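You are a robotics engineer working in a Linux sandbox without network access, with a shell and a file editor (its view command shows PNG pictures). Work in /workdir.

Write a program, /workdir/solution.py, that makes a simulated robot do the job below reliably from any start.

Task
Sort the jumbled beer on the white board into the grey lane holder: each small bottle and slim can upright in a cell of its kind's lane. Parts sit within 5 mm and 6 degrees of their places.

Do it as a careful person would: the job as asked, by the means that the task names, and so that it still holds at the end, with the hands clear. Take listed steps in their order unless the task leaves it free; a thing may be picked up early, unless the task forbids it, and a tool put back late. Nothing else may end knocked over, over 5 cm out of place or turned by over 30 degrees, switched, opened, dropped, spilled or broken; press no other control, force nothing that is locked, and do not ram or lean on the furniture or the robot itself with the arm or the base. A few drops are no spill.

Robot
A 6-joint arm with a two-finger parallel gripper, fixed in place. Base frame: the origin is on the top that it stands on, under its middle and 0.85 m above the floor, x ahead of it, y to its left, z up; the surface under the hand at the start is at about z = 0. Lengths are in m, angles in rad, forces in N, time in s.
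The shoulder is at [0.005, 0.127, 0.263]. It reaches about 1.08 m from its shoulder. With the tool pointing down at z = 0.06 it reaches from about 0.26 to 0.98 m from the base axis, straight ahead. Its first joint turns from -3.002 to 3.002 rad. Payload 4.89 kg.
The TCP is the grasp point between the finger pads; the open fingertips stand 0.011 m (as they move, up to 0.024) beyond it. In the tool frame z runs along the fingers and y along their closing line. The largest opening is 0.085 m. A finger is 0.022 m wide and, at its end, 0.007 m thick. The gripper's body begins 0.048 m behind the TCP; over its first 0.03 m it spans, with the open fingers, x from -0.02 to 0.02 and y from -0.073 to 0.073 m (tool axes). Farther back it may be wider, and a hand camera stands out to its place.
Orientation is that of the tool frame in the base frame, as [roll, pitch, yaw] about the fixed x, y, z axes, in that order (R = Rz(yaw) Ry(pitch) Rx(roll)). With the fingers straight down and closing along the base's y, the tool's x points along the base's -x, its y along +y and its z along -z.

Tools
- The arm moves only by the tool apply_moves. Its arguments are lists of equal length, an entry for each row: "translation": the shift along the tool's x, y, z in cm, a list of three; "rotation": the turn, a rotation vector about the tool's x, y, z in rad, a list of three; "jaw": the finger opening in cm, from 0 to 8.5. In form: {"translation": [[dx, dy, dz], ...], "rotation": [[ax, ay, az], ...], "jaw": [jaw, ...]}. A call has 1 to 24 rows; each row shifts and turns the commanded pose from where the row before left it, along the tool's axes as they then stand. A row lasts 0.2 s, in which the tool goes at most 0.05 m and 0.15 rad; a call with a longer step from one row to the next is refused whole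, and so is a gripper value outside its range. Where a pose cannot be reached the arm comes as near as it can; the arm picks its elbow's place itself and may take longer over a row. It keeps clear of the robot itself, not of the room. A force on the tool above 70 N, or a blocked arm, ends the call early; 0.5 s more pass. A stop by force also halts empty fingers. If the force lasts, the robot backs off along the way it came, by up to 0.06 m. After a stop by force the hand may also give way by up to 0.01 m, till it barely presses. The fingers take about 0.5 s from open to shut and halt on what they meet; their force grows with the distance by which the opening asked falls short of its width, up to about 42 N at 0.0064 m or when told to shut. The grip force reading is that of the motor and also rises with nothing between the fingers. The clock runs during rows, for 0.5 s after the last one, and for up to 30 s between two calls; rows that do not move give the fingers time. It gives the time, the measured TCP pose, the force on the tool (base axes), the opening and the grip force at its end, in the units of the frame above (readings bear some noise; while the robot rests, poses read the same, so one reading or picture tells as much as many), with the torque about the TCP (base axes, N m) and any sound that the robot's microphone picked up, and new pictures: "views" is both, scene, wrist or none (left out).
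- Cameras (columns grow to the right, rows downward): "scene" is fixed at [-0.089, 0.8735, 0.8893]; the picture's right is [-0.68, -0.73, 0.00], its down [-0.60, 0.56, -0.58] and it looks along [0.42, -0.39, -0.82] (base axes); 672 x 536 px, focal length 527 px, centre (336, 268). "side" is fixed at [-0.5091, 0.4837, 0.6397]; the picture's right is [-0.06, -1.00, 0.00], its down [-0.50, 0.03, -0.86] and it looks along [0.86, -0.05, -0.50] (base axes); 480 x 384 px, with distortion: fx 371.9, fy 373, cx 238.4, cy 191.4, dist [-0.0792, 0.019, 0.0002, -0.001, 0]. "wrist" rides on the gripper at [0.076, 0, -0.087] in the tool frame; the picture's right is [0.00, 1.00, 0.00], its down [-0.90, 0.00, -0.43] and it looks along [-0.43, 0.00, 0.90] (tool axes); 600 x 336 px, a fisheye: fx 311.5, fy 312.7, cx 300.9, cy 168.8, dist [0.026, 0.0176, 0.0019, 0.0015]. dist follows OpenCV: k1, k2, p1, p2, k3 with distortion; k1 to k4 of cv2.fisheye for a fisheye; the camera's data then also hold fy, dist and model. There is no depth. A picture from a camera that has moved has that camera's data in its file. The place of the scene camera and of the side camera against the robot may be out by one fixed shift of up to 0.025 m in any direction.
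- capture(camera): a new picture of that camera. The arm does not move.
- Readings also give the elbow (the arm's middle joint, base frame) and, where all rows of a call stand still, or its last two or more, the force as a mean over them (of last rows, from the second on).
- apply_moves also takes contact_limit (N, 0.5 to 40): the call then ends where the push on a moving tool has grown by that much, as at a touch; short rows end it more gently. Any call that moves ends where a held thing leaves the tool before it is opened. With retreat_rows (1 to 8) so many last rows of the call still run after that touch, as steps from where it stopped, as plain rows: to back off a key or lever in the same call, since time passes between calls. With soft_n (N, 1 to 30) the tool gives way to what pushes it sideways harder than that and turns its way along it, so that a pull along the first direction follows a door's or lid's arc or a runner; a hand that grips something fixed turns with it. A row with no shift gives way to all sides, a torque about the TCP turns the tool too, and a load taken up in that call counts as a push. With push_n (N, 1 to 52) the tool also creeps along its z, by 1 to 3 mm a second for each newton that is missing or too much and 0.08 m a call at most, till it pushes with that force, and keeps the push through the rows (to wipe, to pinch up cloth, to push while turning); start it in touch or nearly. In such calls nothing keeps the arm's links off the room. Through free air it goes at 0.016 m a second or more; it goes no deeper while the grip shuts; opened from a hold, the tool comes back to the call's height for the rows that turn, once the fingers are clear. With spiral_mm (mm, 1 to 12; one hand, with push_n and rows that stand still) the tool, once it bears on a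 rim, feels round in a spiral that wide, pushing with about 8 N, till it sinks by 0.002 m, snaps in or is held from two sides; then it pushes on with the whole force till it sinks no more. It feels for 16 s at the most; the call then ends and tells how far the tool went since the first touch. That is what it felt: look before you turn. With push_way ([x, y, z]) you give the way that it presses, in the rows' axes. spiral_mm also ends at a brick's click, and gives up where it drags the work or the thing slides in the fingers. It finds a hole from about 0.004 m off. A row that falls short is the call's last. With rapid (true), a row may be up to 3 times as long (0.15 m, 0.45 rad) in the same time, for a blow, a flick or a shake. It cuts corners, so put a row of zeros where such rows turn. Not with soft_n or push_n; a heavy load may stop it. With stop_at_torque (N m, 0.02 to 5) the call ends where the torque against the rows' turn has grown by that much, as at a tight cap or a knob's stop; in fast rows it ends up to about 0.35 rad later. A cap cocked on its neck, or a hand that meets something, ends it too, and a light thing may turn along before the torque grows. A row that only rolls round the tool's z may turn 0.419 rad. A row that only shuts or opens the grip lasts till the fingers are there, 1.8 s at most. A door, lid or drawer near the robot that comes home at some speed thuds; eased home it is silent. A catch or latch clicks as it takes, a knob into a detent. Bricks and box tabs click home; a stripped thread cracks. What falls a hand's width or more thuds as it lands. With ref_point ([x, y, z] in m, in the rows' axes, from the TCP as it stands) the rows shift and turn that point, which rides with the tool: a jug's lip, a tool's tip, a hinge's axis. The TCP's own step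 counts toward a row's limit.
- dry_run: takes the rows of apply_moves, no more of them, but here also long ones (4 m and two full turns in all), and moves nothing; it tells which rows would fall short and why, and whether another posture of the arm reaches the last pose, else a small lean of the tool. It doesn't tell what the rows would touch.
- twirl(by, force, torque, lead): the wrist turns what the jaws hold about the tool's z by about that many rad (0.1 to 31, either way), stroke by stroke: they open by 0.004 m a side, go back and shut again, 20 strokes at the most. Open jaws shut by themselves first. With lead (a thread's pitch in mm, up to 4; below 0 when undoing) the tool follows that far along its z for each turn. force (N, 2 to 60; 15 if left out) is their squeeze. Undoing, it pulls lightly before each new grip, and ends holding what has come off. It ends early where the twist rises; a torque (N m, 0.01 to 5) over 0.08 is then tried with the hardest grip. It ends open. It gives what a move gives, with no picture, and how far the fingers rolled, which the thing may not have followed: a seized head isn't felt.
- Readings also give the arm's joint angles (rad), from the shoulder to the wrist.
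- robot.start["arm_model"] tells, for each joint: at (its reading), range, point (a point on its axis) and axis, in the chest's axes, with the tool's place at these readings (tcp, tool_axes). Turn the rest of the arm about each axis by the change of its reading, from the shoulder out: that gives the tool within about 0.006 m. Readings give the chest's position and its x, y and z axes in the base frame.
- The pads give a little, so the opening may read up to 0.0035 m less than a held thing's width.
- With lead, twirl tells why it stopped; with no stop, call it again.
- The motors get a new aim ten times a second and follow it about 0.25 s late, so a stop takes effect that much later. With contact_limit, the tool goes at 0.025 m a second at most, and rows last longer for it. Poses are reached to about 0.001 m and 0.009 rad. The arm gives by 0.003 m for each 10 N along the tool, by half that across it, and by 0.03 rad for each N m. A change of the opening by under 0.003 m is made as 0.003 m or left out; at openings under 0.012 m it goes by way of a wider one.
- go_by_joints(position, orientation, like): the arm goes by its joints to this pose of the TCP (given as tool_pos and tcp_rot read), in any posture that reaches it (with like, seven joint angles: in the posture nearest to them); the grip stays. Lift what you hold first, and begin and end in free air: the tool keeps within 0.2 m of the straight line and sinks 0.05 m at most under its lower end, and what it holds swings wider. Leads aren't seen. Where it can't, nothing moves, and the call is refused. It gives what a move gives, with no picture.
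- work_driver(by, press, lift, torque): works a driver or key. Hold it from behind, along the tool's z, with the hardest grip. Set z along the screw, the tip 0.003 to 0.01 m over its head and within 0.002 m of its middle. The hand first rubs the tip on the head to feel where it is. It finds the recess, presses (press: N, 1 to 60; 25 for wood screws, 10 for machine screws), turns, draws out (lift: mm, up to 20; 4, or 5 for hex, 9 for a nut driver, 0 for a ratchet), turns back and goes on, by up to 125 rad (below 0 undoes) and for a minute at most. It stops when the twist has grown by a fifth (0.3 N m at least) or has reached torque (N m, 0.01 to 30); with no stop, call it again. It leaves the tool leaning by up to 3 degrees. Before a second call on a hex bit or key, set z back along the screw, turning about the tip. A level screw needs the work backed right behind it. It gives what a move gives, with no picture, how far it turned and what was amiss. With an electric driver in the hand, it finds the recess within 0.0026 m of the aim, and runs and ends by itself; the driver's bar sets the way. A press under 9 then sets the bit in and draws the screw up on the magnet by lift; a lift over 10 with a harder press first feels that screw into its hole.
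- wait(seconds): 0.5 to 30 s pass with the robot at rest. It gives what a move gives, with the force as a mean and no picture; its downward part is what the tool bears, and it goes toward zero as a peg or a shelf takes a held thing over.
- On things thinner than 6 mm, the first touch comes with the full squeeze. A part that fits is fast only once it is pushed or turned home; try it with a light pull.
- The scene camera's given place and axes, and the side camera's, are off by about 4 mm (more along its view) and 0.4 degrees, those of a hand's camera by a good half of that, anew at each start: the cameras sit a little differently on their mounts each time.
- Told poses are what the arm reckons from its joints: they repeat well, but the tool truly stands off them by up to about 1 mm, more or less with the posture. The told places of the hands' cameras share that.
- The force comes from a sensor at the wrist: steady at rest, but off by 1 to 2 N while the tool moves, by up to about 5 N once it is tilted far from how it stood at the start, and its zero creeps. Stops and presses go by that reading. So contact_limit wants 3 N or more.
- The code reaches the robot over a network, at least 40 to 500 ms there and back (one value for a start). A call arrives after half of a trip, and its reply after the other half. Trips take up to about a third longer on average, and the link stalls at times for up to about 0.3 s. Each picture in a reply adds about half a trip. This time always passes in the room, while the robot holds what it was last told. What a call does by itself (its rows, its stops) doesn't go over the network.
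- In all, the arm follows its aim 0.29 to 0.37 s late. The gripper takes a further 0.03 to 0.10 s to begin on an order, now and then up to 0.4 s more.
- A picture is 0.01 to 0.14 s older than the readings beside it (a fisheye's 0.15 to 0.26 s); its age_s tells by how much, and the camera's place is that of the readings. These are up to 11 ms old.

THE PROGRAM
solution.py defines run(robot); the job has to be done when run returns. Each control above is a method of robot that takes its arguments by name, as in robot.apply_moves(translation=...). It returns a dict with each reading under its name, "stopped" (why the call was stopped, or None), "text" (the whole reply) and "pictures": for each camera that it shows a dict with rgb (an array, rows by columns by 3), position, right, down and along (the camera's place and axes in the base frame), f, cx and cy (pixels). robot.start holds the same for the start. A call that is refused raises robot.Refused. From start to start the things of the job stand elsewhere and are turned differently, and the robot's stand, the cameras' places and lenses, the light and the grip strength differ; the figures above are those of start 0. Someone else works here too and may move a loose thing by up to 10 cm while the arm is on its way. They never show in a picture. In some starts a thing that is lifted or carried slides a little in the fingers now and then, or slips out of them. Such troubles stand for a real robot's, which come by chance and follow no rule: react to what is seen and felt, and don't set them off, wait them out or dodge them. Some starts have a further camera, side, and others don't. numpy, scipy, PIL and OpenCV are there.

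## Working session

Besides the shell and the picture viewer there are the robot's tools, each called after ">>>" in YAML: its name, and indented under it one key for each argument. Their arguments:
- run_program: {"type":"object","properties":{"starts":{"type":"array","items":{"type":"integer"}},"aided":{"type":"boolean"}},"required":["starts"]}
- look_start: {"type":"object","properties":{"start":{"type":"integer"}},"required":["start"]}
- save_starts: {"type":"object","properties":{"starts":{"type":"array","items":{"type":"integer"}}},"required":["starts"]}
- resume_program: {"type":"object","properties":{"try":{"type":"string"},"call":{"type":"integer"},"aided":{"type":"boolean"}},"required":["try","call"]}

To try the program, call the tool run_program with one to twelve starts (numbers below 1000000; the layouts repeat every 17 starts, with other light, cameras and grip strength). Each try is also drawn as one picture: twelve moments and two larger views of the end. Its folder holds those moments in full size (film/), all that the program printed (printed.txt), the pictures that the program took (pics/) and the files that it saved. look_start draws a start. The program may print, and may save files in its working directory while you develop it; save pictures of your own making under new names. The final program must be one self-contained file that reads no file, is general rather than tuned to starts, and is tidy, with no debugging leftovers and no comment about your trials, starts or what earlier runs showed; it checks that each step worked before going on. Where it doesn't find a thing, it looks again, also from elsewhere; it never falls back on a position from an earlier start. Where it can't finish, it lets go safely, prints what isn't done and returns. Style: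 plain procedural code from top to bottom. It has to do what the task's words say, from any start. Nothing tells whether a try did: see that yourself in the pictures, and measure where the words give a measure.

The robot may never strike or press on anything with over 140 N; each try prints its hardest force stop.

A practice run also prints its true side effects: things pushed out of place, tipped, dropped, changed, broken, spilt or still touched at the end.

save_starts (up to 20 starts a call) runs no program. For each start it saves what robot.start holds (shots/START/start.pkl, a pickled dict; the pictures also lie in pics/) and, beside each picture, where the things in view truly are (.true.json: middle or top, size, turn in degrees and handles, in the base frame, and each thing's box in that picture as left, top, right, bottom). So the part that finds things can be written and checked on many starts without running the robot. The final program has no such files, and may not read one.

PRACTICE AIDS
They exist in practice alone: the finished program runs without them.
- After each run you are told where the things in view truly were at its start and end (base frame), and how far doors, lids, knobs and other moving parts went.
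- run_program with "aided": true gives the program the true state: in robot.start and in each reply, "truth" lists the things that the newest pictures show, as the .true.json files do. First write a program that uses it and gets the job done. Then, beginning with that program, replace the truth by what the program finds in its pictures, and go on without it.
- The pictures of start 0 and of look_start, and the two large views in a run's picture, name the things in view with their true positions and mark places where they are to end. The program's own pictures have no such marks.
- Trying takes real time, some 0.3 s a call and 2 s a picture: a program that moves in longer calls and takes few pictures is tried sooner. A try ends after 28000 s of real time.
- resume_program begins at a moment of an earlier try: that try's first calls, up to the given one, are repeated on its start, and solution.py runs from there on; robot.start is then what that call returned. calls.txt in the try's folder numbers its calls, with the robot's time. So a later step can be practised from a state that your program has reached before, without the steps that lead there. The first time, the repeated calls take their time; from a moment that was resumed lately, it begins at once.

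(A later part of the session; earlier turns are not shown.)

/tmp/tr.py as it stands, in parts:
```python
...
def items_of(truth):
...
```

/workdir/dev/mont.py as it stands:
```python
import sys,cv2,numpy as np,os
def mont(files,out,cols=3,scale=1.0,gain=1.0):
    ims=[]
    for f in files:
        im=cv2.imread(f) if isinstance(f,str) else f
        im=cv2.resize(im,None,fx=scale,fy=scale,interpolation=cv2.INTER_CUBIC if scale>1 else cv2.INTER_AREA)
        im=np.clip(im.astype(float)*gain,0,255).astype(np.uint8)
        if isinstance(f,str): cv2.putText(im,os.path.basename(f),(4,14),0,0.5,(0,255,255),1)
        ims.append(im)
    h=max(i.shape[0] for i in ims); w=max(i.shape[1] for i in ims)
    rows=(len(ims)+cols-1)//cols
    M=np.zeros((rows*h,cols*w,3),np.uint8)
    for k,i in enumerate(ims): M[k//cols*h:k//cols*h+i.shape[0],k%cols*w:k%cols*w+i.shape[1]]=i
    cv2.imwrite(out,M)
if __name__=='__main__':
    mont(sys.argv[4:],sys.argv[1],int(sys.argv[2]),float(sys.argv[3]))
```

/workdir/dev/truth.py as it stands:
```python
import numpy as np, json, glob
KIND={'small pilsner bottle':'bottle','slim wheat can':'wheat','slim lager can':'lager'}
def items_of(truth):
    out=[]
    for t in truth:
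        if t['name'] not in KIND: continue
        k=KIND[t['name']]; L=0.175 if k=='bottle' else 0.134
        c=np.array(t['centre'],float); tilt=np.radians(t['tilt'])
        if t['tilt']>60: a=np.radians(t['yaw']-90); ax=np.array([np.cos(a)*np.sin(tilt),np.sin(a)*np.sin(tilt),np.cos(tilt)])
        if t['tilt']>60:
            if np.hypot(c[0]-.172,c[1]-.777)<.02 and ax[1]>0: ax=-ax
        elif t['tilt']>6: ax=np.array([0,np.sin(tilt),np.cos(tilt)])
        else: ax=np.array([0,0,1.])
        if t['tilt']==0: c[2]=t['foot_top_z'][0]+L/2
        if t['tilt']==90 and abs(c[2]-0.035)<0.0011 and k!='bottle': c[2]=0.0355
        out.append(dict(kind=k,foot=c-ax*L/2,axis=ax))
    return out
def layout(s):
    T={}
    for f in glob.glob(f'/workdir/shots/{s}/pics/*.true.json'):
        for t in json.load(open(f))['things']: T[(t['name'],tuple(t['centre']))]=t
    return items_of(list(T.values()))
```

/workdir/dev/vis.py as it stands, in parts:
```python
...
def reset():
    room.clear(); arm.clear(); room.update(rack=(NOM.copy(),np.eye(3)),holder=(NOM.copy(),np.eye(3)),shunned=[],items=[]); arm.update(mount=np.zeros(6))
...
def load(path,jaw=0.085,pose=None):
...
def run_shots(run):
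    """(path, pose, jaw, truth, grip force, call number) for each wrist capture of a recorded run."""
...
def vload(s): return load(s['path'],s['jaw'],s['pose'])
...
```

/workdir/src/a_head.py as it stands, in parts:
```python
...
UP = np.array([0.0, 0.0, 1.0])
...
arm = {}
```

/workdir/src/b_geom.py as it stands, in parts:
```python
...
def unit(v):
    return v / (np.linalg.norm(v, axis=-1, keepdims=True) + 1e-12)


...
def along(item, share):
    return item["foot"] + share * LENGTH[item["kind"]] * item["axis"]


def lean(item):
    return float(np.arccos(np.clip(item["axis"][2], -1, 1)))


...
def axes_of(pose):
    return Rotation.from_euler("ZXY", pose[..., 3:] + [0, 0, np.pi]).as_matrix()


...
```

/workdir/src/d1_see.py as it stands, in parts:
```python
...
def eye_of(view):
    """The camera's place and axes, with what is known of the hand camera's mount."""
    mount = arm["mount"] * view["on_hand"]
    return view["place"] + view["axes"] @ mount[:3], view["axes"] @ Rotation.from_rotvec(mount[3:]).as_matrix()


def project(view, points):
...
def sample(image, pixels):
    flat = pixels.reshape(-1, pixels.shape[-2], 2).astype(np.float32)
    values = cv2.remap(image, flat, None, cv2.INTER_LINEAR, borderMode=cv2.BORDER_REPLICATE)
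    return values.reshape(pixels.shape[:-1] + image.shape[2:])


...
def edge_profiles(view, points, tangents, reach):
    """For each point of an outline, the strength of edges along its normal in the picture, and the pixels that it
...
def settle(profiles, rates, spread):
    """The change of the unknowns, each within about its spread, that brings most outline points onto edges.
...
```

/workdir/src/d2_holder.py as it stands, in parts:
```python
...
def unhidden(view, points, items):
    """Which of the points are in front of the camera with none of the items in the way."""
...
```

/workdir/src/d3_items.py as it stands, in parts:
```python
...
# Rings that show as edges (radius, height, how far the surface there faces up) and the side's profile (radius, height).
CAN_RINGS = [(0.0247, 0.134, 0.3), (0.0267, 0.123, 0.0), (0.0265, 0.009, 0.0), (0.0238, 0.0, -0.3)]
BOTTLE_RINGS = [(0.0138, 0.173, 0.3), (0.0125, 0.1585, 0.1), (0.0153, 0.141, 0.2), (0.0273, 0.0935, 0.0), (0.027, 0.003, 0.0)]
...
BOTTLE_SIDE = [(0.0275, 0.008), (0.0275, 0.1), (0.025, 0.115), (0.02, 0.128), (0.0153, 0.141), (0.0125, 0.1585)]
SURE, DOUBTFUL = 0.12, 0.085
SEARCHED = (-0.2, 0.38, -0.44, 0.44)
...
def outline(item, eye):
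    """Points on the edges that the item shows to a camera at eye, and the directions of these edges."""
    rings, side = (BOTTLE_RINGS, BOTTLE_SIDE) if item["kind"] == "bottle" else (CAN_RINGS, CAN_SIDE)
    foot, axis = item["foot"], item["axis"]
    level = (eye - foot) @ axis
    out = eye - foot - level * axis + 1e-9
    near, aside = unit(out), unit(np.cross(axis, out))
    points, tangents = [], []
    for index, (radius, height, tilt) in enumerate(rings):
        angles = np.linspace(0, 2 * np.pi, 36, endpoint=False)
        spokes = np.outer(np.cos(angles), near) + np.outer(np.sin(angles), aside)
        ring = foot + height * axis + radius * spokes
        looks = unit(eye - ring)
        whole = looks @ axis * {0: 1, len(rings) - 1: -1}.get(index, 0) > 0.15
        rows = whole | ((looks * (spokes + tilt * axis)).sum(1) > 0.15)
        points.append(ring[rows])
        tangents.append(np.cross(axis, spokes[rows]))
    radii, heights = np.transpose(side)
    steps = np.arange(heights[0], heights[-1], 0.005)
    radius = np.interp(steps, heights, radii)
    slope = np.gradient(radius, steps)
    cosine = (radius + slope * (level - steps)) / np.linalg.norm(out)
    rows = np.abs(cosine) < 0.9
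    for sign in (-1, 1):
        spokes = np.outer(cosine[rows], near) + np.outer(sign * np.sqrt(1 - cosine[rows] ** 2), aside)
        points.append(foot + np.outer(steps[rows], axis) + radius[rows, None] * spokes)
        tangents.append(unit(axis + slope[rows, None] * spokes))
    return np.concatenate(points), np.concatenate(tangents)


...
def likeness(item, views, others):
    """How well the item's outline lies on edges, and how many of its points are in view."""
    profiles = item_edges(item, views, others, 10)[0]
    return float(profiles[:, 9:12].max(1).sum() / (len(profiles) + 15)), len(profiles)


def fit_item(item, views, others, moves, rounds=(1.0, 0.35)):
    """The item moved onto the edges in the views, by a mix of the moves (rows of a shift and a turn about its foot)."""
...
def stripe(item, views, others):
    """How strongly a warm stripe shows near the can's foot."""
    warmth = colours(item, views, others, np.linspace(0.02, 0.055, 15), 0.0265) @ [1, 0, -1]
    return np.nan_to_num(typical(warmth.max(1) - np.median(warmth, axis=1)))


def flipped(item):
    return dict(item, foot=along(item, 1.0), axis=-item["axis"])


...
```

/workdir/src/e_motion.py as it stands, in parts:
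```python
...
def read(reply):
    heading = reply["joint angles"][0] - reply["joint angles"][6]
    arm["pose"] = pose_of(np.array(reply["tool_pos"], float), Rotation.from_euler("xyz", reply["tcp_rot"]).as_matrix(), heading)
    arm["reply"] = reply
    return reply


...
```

View /tmp/m.png

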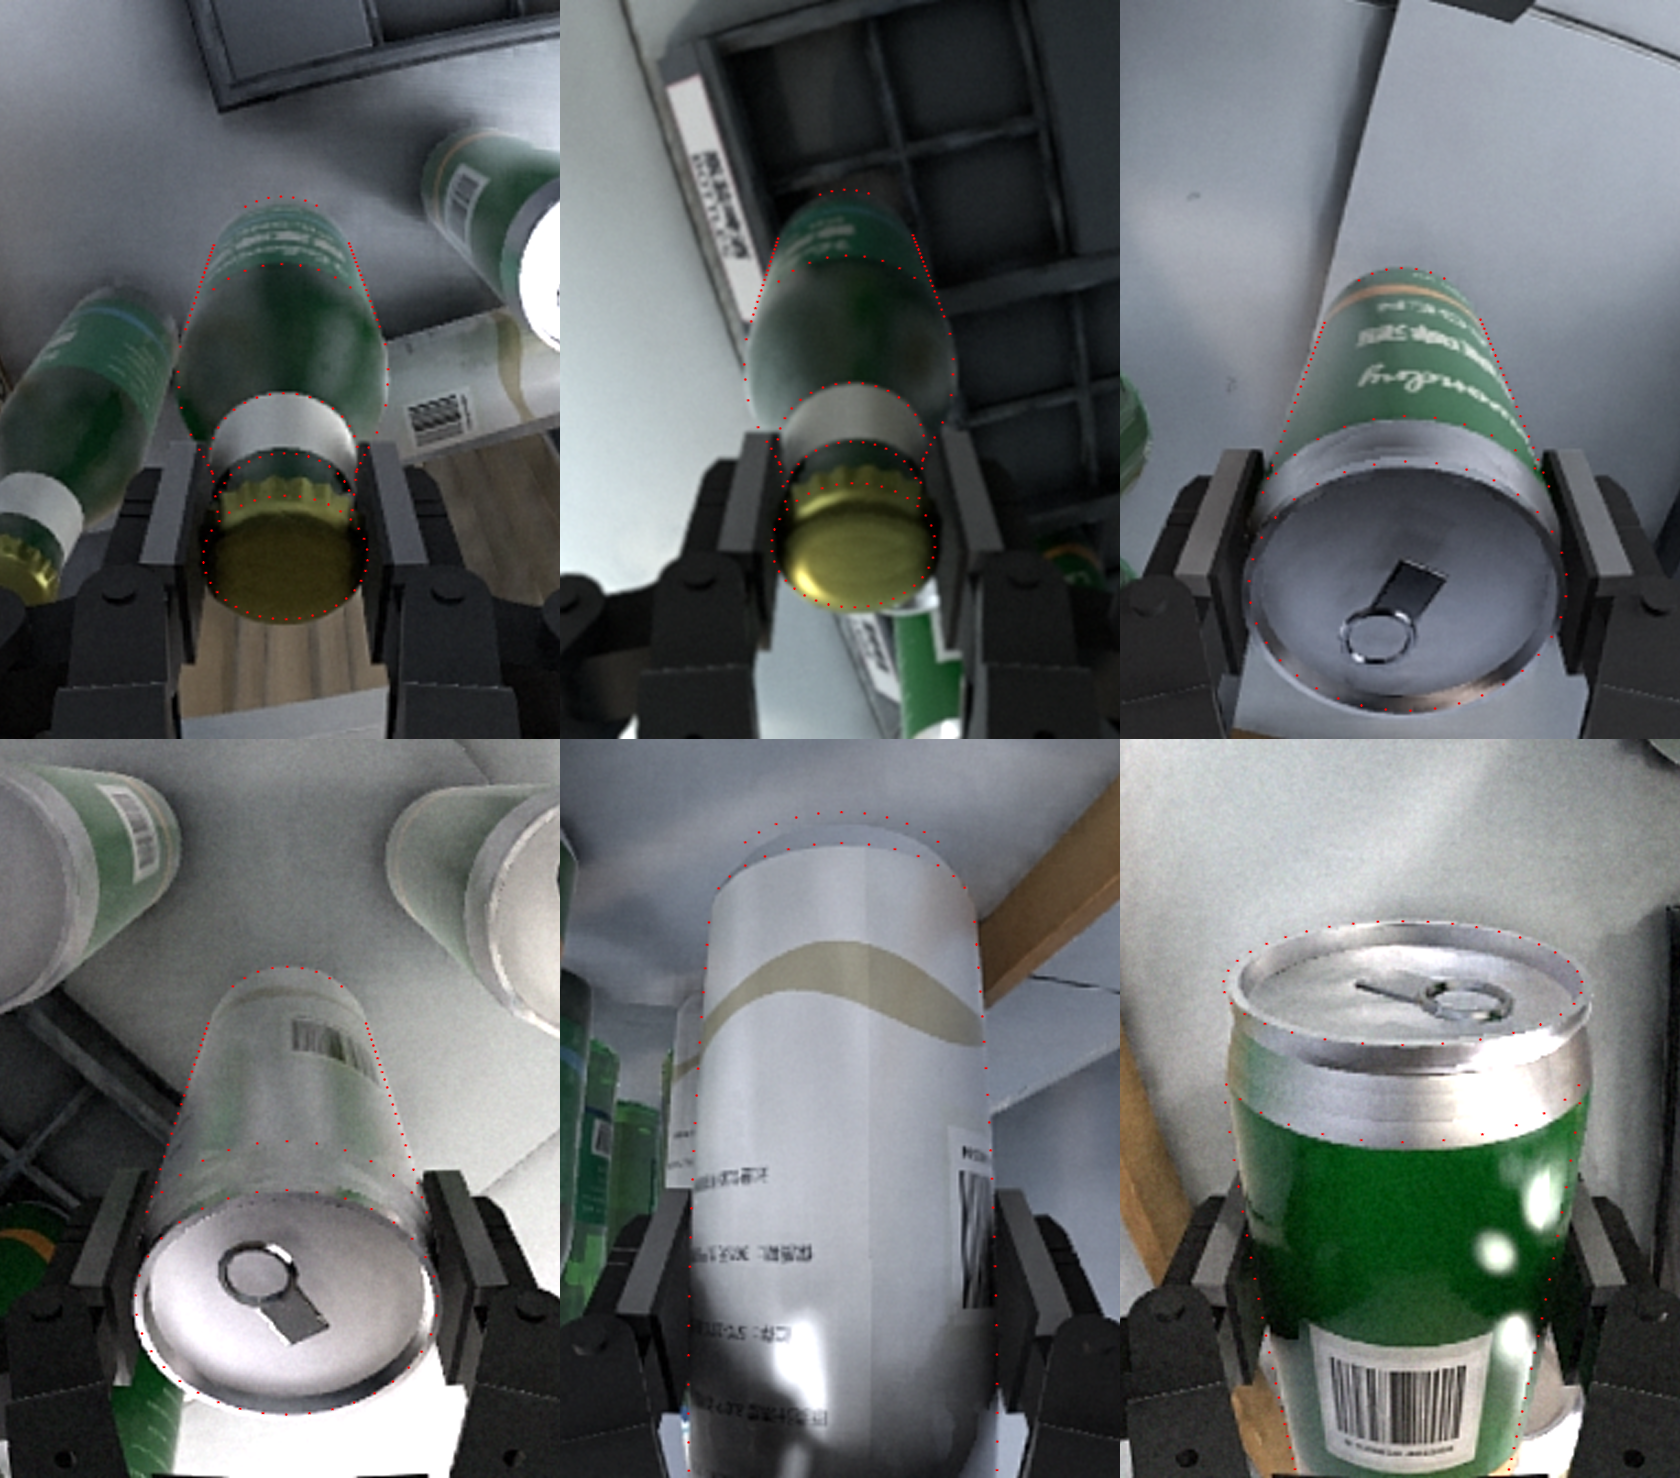

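```bash
cd /workdir && cat > /tmp/t3.py <<'EOF'
exec(open('/workdir/dev/vis.py').read())
MT=pickle.load(open('dev/mt.pkl','rb')); H=pickle.load(open('dev/held.pkl','rb')); D={}
CR=[(0.0249,0.134),(0.0267,0.1225),(0.0265,0.009),(0.0255,0.004),(0.021,0.)]
BR=[(0.0135,0.174),(0.0148,0.168),(0.0125,0.1585),(0.0153,0.141),(0.0273,0.0935),(0.027,0.003)]
def add(v,it,oth,tag):
    eye=eye_of(v)[0]; foot,axis=it['foot'],it['axis']; level=(eye-foot)@axis; out=eye-foot-level*axis; near,aside=unit(out),unit(np.cross(axis,out))
    an=np.linspace(0,2*np.pi,36,endpoint=False); sp=np.outer(np.cos(an),near)+np.outer(np.sin(an),aside); k=it['kind']
    def put(name,P,Tn,S):
        if len(P)<2: return
        rows=unhidden(v,P,oth)&(sample(v['free'],project(v,P))>0)
        if rows.sum()>1:
            pr,ra,_=edge_profiles(v,P[rows],Tn[rows],14); D.setdefault((k,name,tag),[]).append((pr,np.column_stack([(ra*S[rows]).sum(1),ra@axis])))
    for i,(r,h) in enumerate(BR if k=='bottle' else CR):
        P=foot+h*axis+r*sp; lk=unit(eye-P); face=(lk*sp).sum(1)
        put(f'{r*1e3:.1f},{h*1e3:.1f} near',P[face>.15],np.cross(axis,sp)[face>.15],sp[face>.15])
        w=(face<=.15)&(lk@axis*(1 if i==0 or (k=='bottle' and i==1) else -1 if h<.001 else 0)>.15)
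        put(f'{r*1e3:.1f},{h*1e3:.1f} far',P[w],np.cross(axis,sp)[w],sp[w])
    P,Tn=outline(it,eye); m=np.abs(Tn@axis)>.5; P,Tn=P[m],Tn[m]; hh=(P-foot)@axis; S=unit(P-foot-np.outer(hh,axis))
    for lo,hi in ((0,.1),(.1,.115),(.115,.128),(.128,.141),(.141,.16)) if k=='bottle' else ((0,.2),):
        m=(hh>=lo)&(hh<hi); put(f'side {lo}',P[m],Tn[m],S[m])
for h in H:
    if np.abs(h['slid']).max()<.0025: arm['mount']=h['mount']; add(vload(h['s']),h['now'],[],'held')
for run in MT:
    reset(); arm['mount']=np.array(MT[run][0])/1e3; off=np.array([*MT[run][1],0])/1e3+[0,.001,0]
    for s in run_shots(run)[::2]:
        v=vload(s); T=[dict(i,foot=i['foot']+off) for i in items_of(s['truth'])]
        for it in T:
            if .01<it['axis'][2]<.999 or (s['force']>15 and np.linalg.norm(along(it,.7)-s['pose'][:3])<.06) or np.linalg.norm(along(it,.5)-eye_of(v)[0])>.3: continue
            oth=[o for o in T if o is not it]
            if lean(it)>.8 and stripe(flipped(it),[v],oth)>stripe(it,[v],oth): continue
            add(v,it,oth,'free')
for k,name in sorted(set(d[:2] for d in D)):
    print(f'{k:6} {name:18}',end='')
    for tags in (['held'],['free'],['held','free']):
        L=sum([D.get((k,name,t),[]) for t in tags],[])
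        if not L: print(' '*33,end=''); continue
        pr=np.concatenate([l[0] for l in L]); ra=np.concatenate([l[1] for l in L]); c=settle(pr,ra,np.array([.001,.001 if 'side' not in name else 1e-9]))
        print(f' | n{len(pr):5} {c[0]*1e3:5.2f} {c[1]*1e3:5.2f} {pr[:,14].mean():5.2f}>{pr[np.arange(len(pr)),np.clip(np.rint(ra@c).astype(int)+14,0,28)].mean():5.2f}',end='')
    print()
EOF
python3 /tmp/t3.py
```

```text
bottle 12.5,158.5 near    | n  416  0.73  0.19  0.18> 0.24 | n 1278  0.66 -0.08  0.22> 0.26 | n 1694  0.64 -0.07  0.21> 0.25
bottle 13.5,174.0 far     | n  387 -0.66  1.42  0.16> 0.20 | n 2055  0.11  0.39  0.16> 0.16 | n 2442  0.07  0.53  0.16> 0.17
bottle 13.5,174.0 near    | n  351 -1.25  1.49  0.00> 0.15 | n 1172 -1.10  1.43  0.04> 0.10 | n 1523 -1.12  1.54  0.03> 0.11
bottle 14.8,168.0 far     | n  352 -0.43  5.83 -0.04> 0.15 | n 2138 -0.99  6.15  0.04> 0.12 | n 2490 -1.01  6.31  0.03> 0.13
bottle 14.8,168.0 near    | n  348  0.37  2.08  0.03> 0.08 | n 1209  0.54  1.75  0.06> 0.08 | n 1557  0.43  1.79  0.05> 0.08
bottle 15.3,141.0 near    | n  412 -0.28 -0.59  0.31> 0.31 | n 1326 -0.20 -0.74  0.29> 0.29 | n 1738 -0.28 -0.78  0.29> 0.29
bottle 27.0,3.0 near      | n  182 -0.24  0.11  0.15> 0.15 | n  842  0.36  1.20  0.14> 0.14 | n 1024  0.18  0.92  0.15> 0.14
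bottle 27.3,93.5 near     | n  284  0.03  0.07  0.09> 0.09 | n 1064 -0.68 -1.21  0.08> 0.08 | n 1348 -0.29 -0.79  0.08> 0.08
bottle side 0             | n 1216  0.21 -0.00  0.17> 0.17 | n 4032  0.27 -0.00  0.20> 0.20 | n 5248  0.26 -0.00  0.19> 0.19
bottle side 0.1           | n  186  0.30  0.00  0.16> 0.16 | n  703 -0.22  0.00  0.17> 0.17 | n  889 -0.08  0.00  0.17> 0.17
bottle side 0.115         | n   12 -0.33 -0.00  0.12> 0.12 | n  651 -0.52 -0.00  0.09> 0.09 | n  663 -0.49 -0.00  0.09> 0.09
bottle side 0.128         | n   18 -0.84 -0.00  0.01> 0.01 | n  395 -0.68 -0.00  0.03> 0.04 | n  413 -0.69 -0.00  0.03> 0.03
bottle side 0.141         | n  147 -0.75 -0.00  0.06> 0.06 | n  803  0.60 -0.00  0.08> 0.09 | n  950  0.43 -0.00  0.07> 0.07
lager  21.0,0.0 far                                        | n  133  0.88  0.03  0.16> 0.17 | n  133  0.88  0.03  0.16> 0.17
lager  21.0,0.0 near      | n  601 -1.16  1.96  0.04> 0.10 | n 2925  4.57  4.37  0.09> 0.12 | n 3526  4.82  4.47  0.08> 0.11
lager  24.9,134.0 far     | n  684 -0.65  1.13  0.14> 0.15 | n 6550  0.12  0.88  0.19> 0.20 | n 7234  0.14  0.76  0.19> 0.19
lager  24.9,134.0 near    | n  597 -0.50  0.30  0.13> 0.17 | n 3407  0.02  1.17  0.17> 0.20 | n 4004 -0.04  1.07  0.16> 0.19
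lager  25.5,4.0 near      | n  560  1.32  3.96  0.10> 0.15 | n 2747  1.42  5.25  0.13> 0.17 | n 3307  1.47  5.01  0.12> 0.16
lager  26.5,9.0 near      | n  556  0.41 -0.95  0.12> 0.15 | n 2724  0.49  0.14  0.17> 0.17 | n 3280  0.52 -0.05  0.16> 0.16
lager  26.7,122.5 near    | n  708 -0.20 -0.42  0.21> 0.22 | n 3510 -0.18  0.20  0.23> 0.23 | n 4218 -0.17  0.07  0.23> 0.23
lager  side 0             | n 2389  0.19 -0.00  0.15> 0.14 | n13110  0.29 -0.00  0.18> 0.18 | n15499  0.28 -0.00  0.18> 0.17
wheat  21.0,0.0 far                                        | n  170  1.15  0.13  0.20> 0.22 | n  170  1.15  0.13  0.20> 0.22
wheat  21.0,0.0 near      | n  670  4.71  1.77 -0.03> 0.16 | n 1178  3.71  0.01  0.02> 0.17 | n 1848  4.28  0.87  0.00> 0.15
wheat  24.9,134.0 far     | n  655 -0.44  0.88  0.15> 0.15 | n 4411  0.20  0.76  0.19> 0.20 | n 5066  0.21  0.60  0.18> 0.19
wheat  24.9,134.0 near    | n  476 -0.45  0.73  0.11> 0.18 | n 2209 -0.03  0.77  0.17> 0.17 | n 2685 -0.11  0.87  0.16> 0.17
wheat  25.5,4.0 near      | n  614  0.33 -1.81  0.13> 0.16 | n 1106  1.47  4.00  0.15> 0.19 | n 1720  0.07 -2.05  0.14> 0.15
wheat  26.5,9.0 near      | n  603  0.57 -1.08  0.13> 0.17 | n 1113  0.48 -0.92  0.17> 0.19 | n 1716  0.53 -0.99  0.15> 0.18
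wheat  26.7,122.5 near    | n  567 -0.37 -0.08  0.11> 0.13 | n 2178 -0.15  0.24  0.11> 0.11 | n 2745 -0.21  0.19  0.11> 0.11
wheat  side 0             | n 2313  0.39 -0.00  0.21> 0.22 | n 7510  0.58 -0.00  0.25> 0.27 | n 9823  0.53 -0.00  0.24> 0.26
```

```bash
cd /workdir && python3 - <<'EOF'
s=open('/workdir/src/d3_items.py').read()
a=s.index('CAN_RINGS ='); b=s.index('SURE, DOUBTFUL')
s=s[:a]+'''CAN_RINGS = [(0.0248, 0.1347, 0.3), (0.0265, 0.1227, 0.0), (0.027, 0.0085, 0.0), (0.0255, 0.002, -0.3), (0.022, 0.0, -9.0)]
BOTTLE_RINGS = [(0.013, 0.1752, 0.3), (0.0131, 0.1585, 0.1), (0.015, 0.1403, 0.2), (0.027, 0.0927, 0.0), (0.0272, 0.004, 0.0)]
CAN_SIDE = [(0.0268, 0.012), (0.0268, 0.122)]
BOTTLE_SIDE = [(0.0277, 0.008), (0.0277, 0.1), (0.0247, 0.115), (0.0193, 0.128), (0.015, 0.141), (0.013, 0.1585)]
'''+s[b:]
s=s.replace('''        whole = looks @ axis * {0: 1, len(rings) - 1: -1}.get(index, 0) > 0.15
        rows = whole | ((looks * (spokes + tilt * axis)).sum(1) > 0.15)
''','''        rows = ((looks * unit(spokes + tilt * axis)).sum(1) > 0.15) | ((looks @ axis > 0.15) & (index == 0))
''')
open('/workdir/src/d3_items.py','w').write(s)
EOF
cat > /tmp/t2.py <<'EOF'
exec(open('/workdir/dev/vis.py').read())
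H=pickle.load(open('dev/held.pkl','rb')); R=[]; rng=np.random.default_rng(1)
def hand_moves(item,pose,slide,cross,turn):
    ax=axes_of(pose); across=np.cross(ax[:,1],item['axis']); w=turn*ax[:,1]
    return np.array([[*slide*item['axis'],0,0,0],[*cross*across,0,0,0],[*.0005*ax[:,1],0,0,0],[*np.cross(w,item['foot']-pose[:3]),*w],[*np.cross(.004*across,item['foot']-pose[:3]),*.004*across]])
for h in H:
    arm['mount']=h['mount']; s=h['s']; v=vload(s); now=h['now']; ly=h['ly']
    B=np.array([now['axis'],np.cross(axes_of(s['pose'])[:,1],now['axis']),axes_of(s['pose'])[:,1]])
    base=fit_item(now,[v],[],hand_moves(now,s['pose'],.0007,.0007,.004),(1,)); l0=likeness(base,[v],[])[0]
    st=[dict(now,foot=now['foot']+d) for d in ([0*UP,-.007*B[0]]+([.014*B[1],-.014*B[1],-.018*B[0]] if ly else []))]
    F=[fit_item(q,[v],[],hand_moves(q,s['pose'],.005,.007 if ly else .002,.03),(1,.3)) for q in st]; L=[likeness(f,[v],[])[0] for f in F]; f=F[np.argmax(L)]
    # the same with a made-up slide
    q=dict(now,foot=now['foot']+.006*B[0]); lq=likeness(fit_item(q,[v],[],hand_moves(q,s['pose'],.0007,.0007,.004),(1,)),[v],[])[0]
    R.append((now['kind'],ly,h['side'],B@h['slid']*1e3,B@(along(f,.5)-along(now,.5)-h['slid'])*1e3,np.degrees(np.cross(now['axis'],f['axis'])@B[2]),l0,max(L),lq,[0,0],s['path'][5:16],s['path'][-13:-10],h['tilt']-np.degrees(lean(now))))
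pickle.dump(R,open('/tmp/H.pkl','wb'))
EOF
python3 /tmp/t2.py
cat > /tmp/s.py <<'EOF'
import numpy as np,pickle
np.set_printoptions(precision=2,suppress=True,linewidth=200)
R=pickle.load(open('/tmp/H.pkl','rb'))
for key in sorted(set(r[:3] for r in R)):
    g=[r for r in R if r[:3]==key and np.abs(r[3]).max()<3]; E=np.array([r[4] for r in g]); A=np.array([r[5] for r in g])
    print(key[0],int(key[1]),int(key[2]),len(g),'err',E.mean(0),'sd',E.std(0),'max',np.abs(E).max(0),'ang',round(A.mean(),2),round(A.std(),2),'like',np.percentile([r[7] for r in g],[0,50]),'gain',np.percentile([r[7]-r[6] for r in g],[50,90,100]),'gain if slid',np.percentile([r[7]-r[8] for r in g],[0,10,50]))
for r in R:
    if np.abs(r[3]).max()>3: print(r[0],int(r[1]),int(r[2]),'slid',r[3].round(1),'err',r[4].round(1),'ang %.1f dt %.0f like %.2f->%.2f'%(r[5],r[12],r[6],r[7]),r[11])
EOF
python3 /tmp/s.py
```

```text
bottle 0 0 34 err [ 0.17 -0.37 -0.05] sd [0.73 0.77 0.3 ] max [1.6  3.18 0.65] ang 0.12 0.24 like [0.14 0.18] gain [0.   0.   0.01] gain if slid [-0.    0.    0.02]
lager 0 0 48 err [ 0.4  -0.14  0.16] sd [0.91 0.52 0.41] max [2.86 1.04 1.09] ang -0.03 0.3 like [0.14 0.18] gain [0.   0.   0.01] gain if slid [0.   0.02 0.08]
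lager 1 -1 14 err [-0.39 -0.26  0.27] sd [1.17 0.84 0.55] max [2.38 1.88 1.31] ang -1.3 1.07 like [0.15 0.17] gain [0.   0.   0.01] gain if slid [0.03 0.03 0.05]
lager 1 1 11 err [0.21 0.81 0.6 ] sd [0.79 0.89 0.26] max [1.68 2.29 1.11] ang 0.38 0.58 like [0.14 0.17] gain [0. 0. 0.] gain if slid [0.1  0.11 0.17]
wheat 0 0 49 err [ 0.44 -0.25  0.17] sd [0.76 0.51 0.36] max [2.38 1.24 0.8 ] ang 0.24 0.25 like [0.14 0.21] gain [0.   0.   0.01] gain if slid [0.   0.03 0.06]
wheat 1 -1 15 err [ 0.56 -1.63  0.38] sd [0.85 0.93 0.36] max [2.02 4.3  0.92] ang -1.48 0.56 like [0.12 0.14] gain [0.   0.01 0.02] gain if slid [0.03 0.04 0.06]
wheat 1 1 6 err [-1.93  0.2  -0.07] sd [1.45 0.71 0.55] max [3.59 1.27 1.16] ang 0.07 1.17 like [0.16 0.17] gain [0.01 0.05 0.08] gain if slid [0.11 0.12 0.17]
wheat 1 1 slid [ -2.2 -21.6   0.6] err [0.2 1.4 0.1] ang -0.0 dt 0 like -0.05->0.15 155
wheat 1 1 slid [ -2.2 -21.2   0.5] err [-0.5  0.2 -0.2] ang -0.1 dt -0 like -0.04->0.13 158
bottle 0 0 slid [-6.7  0.2  0. ] err [ 0.3 -0.   0.2] ang 0.0 dt -0 like 0.15->0.19 208
wheat 1 -1 slid [-7.4 13.2  0.7] err [-0.2 -0.6 -0.3] ang -2.2 dt 1 like 0.02->0.15 393
```

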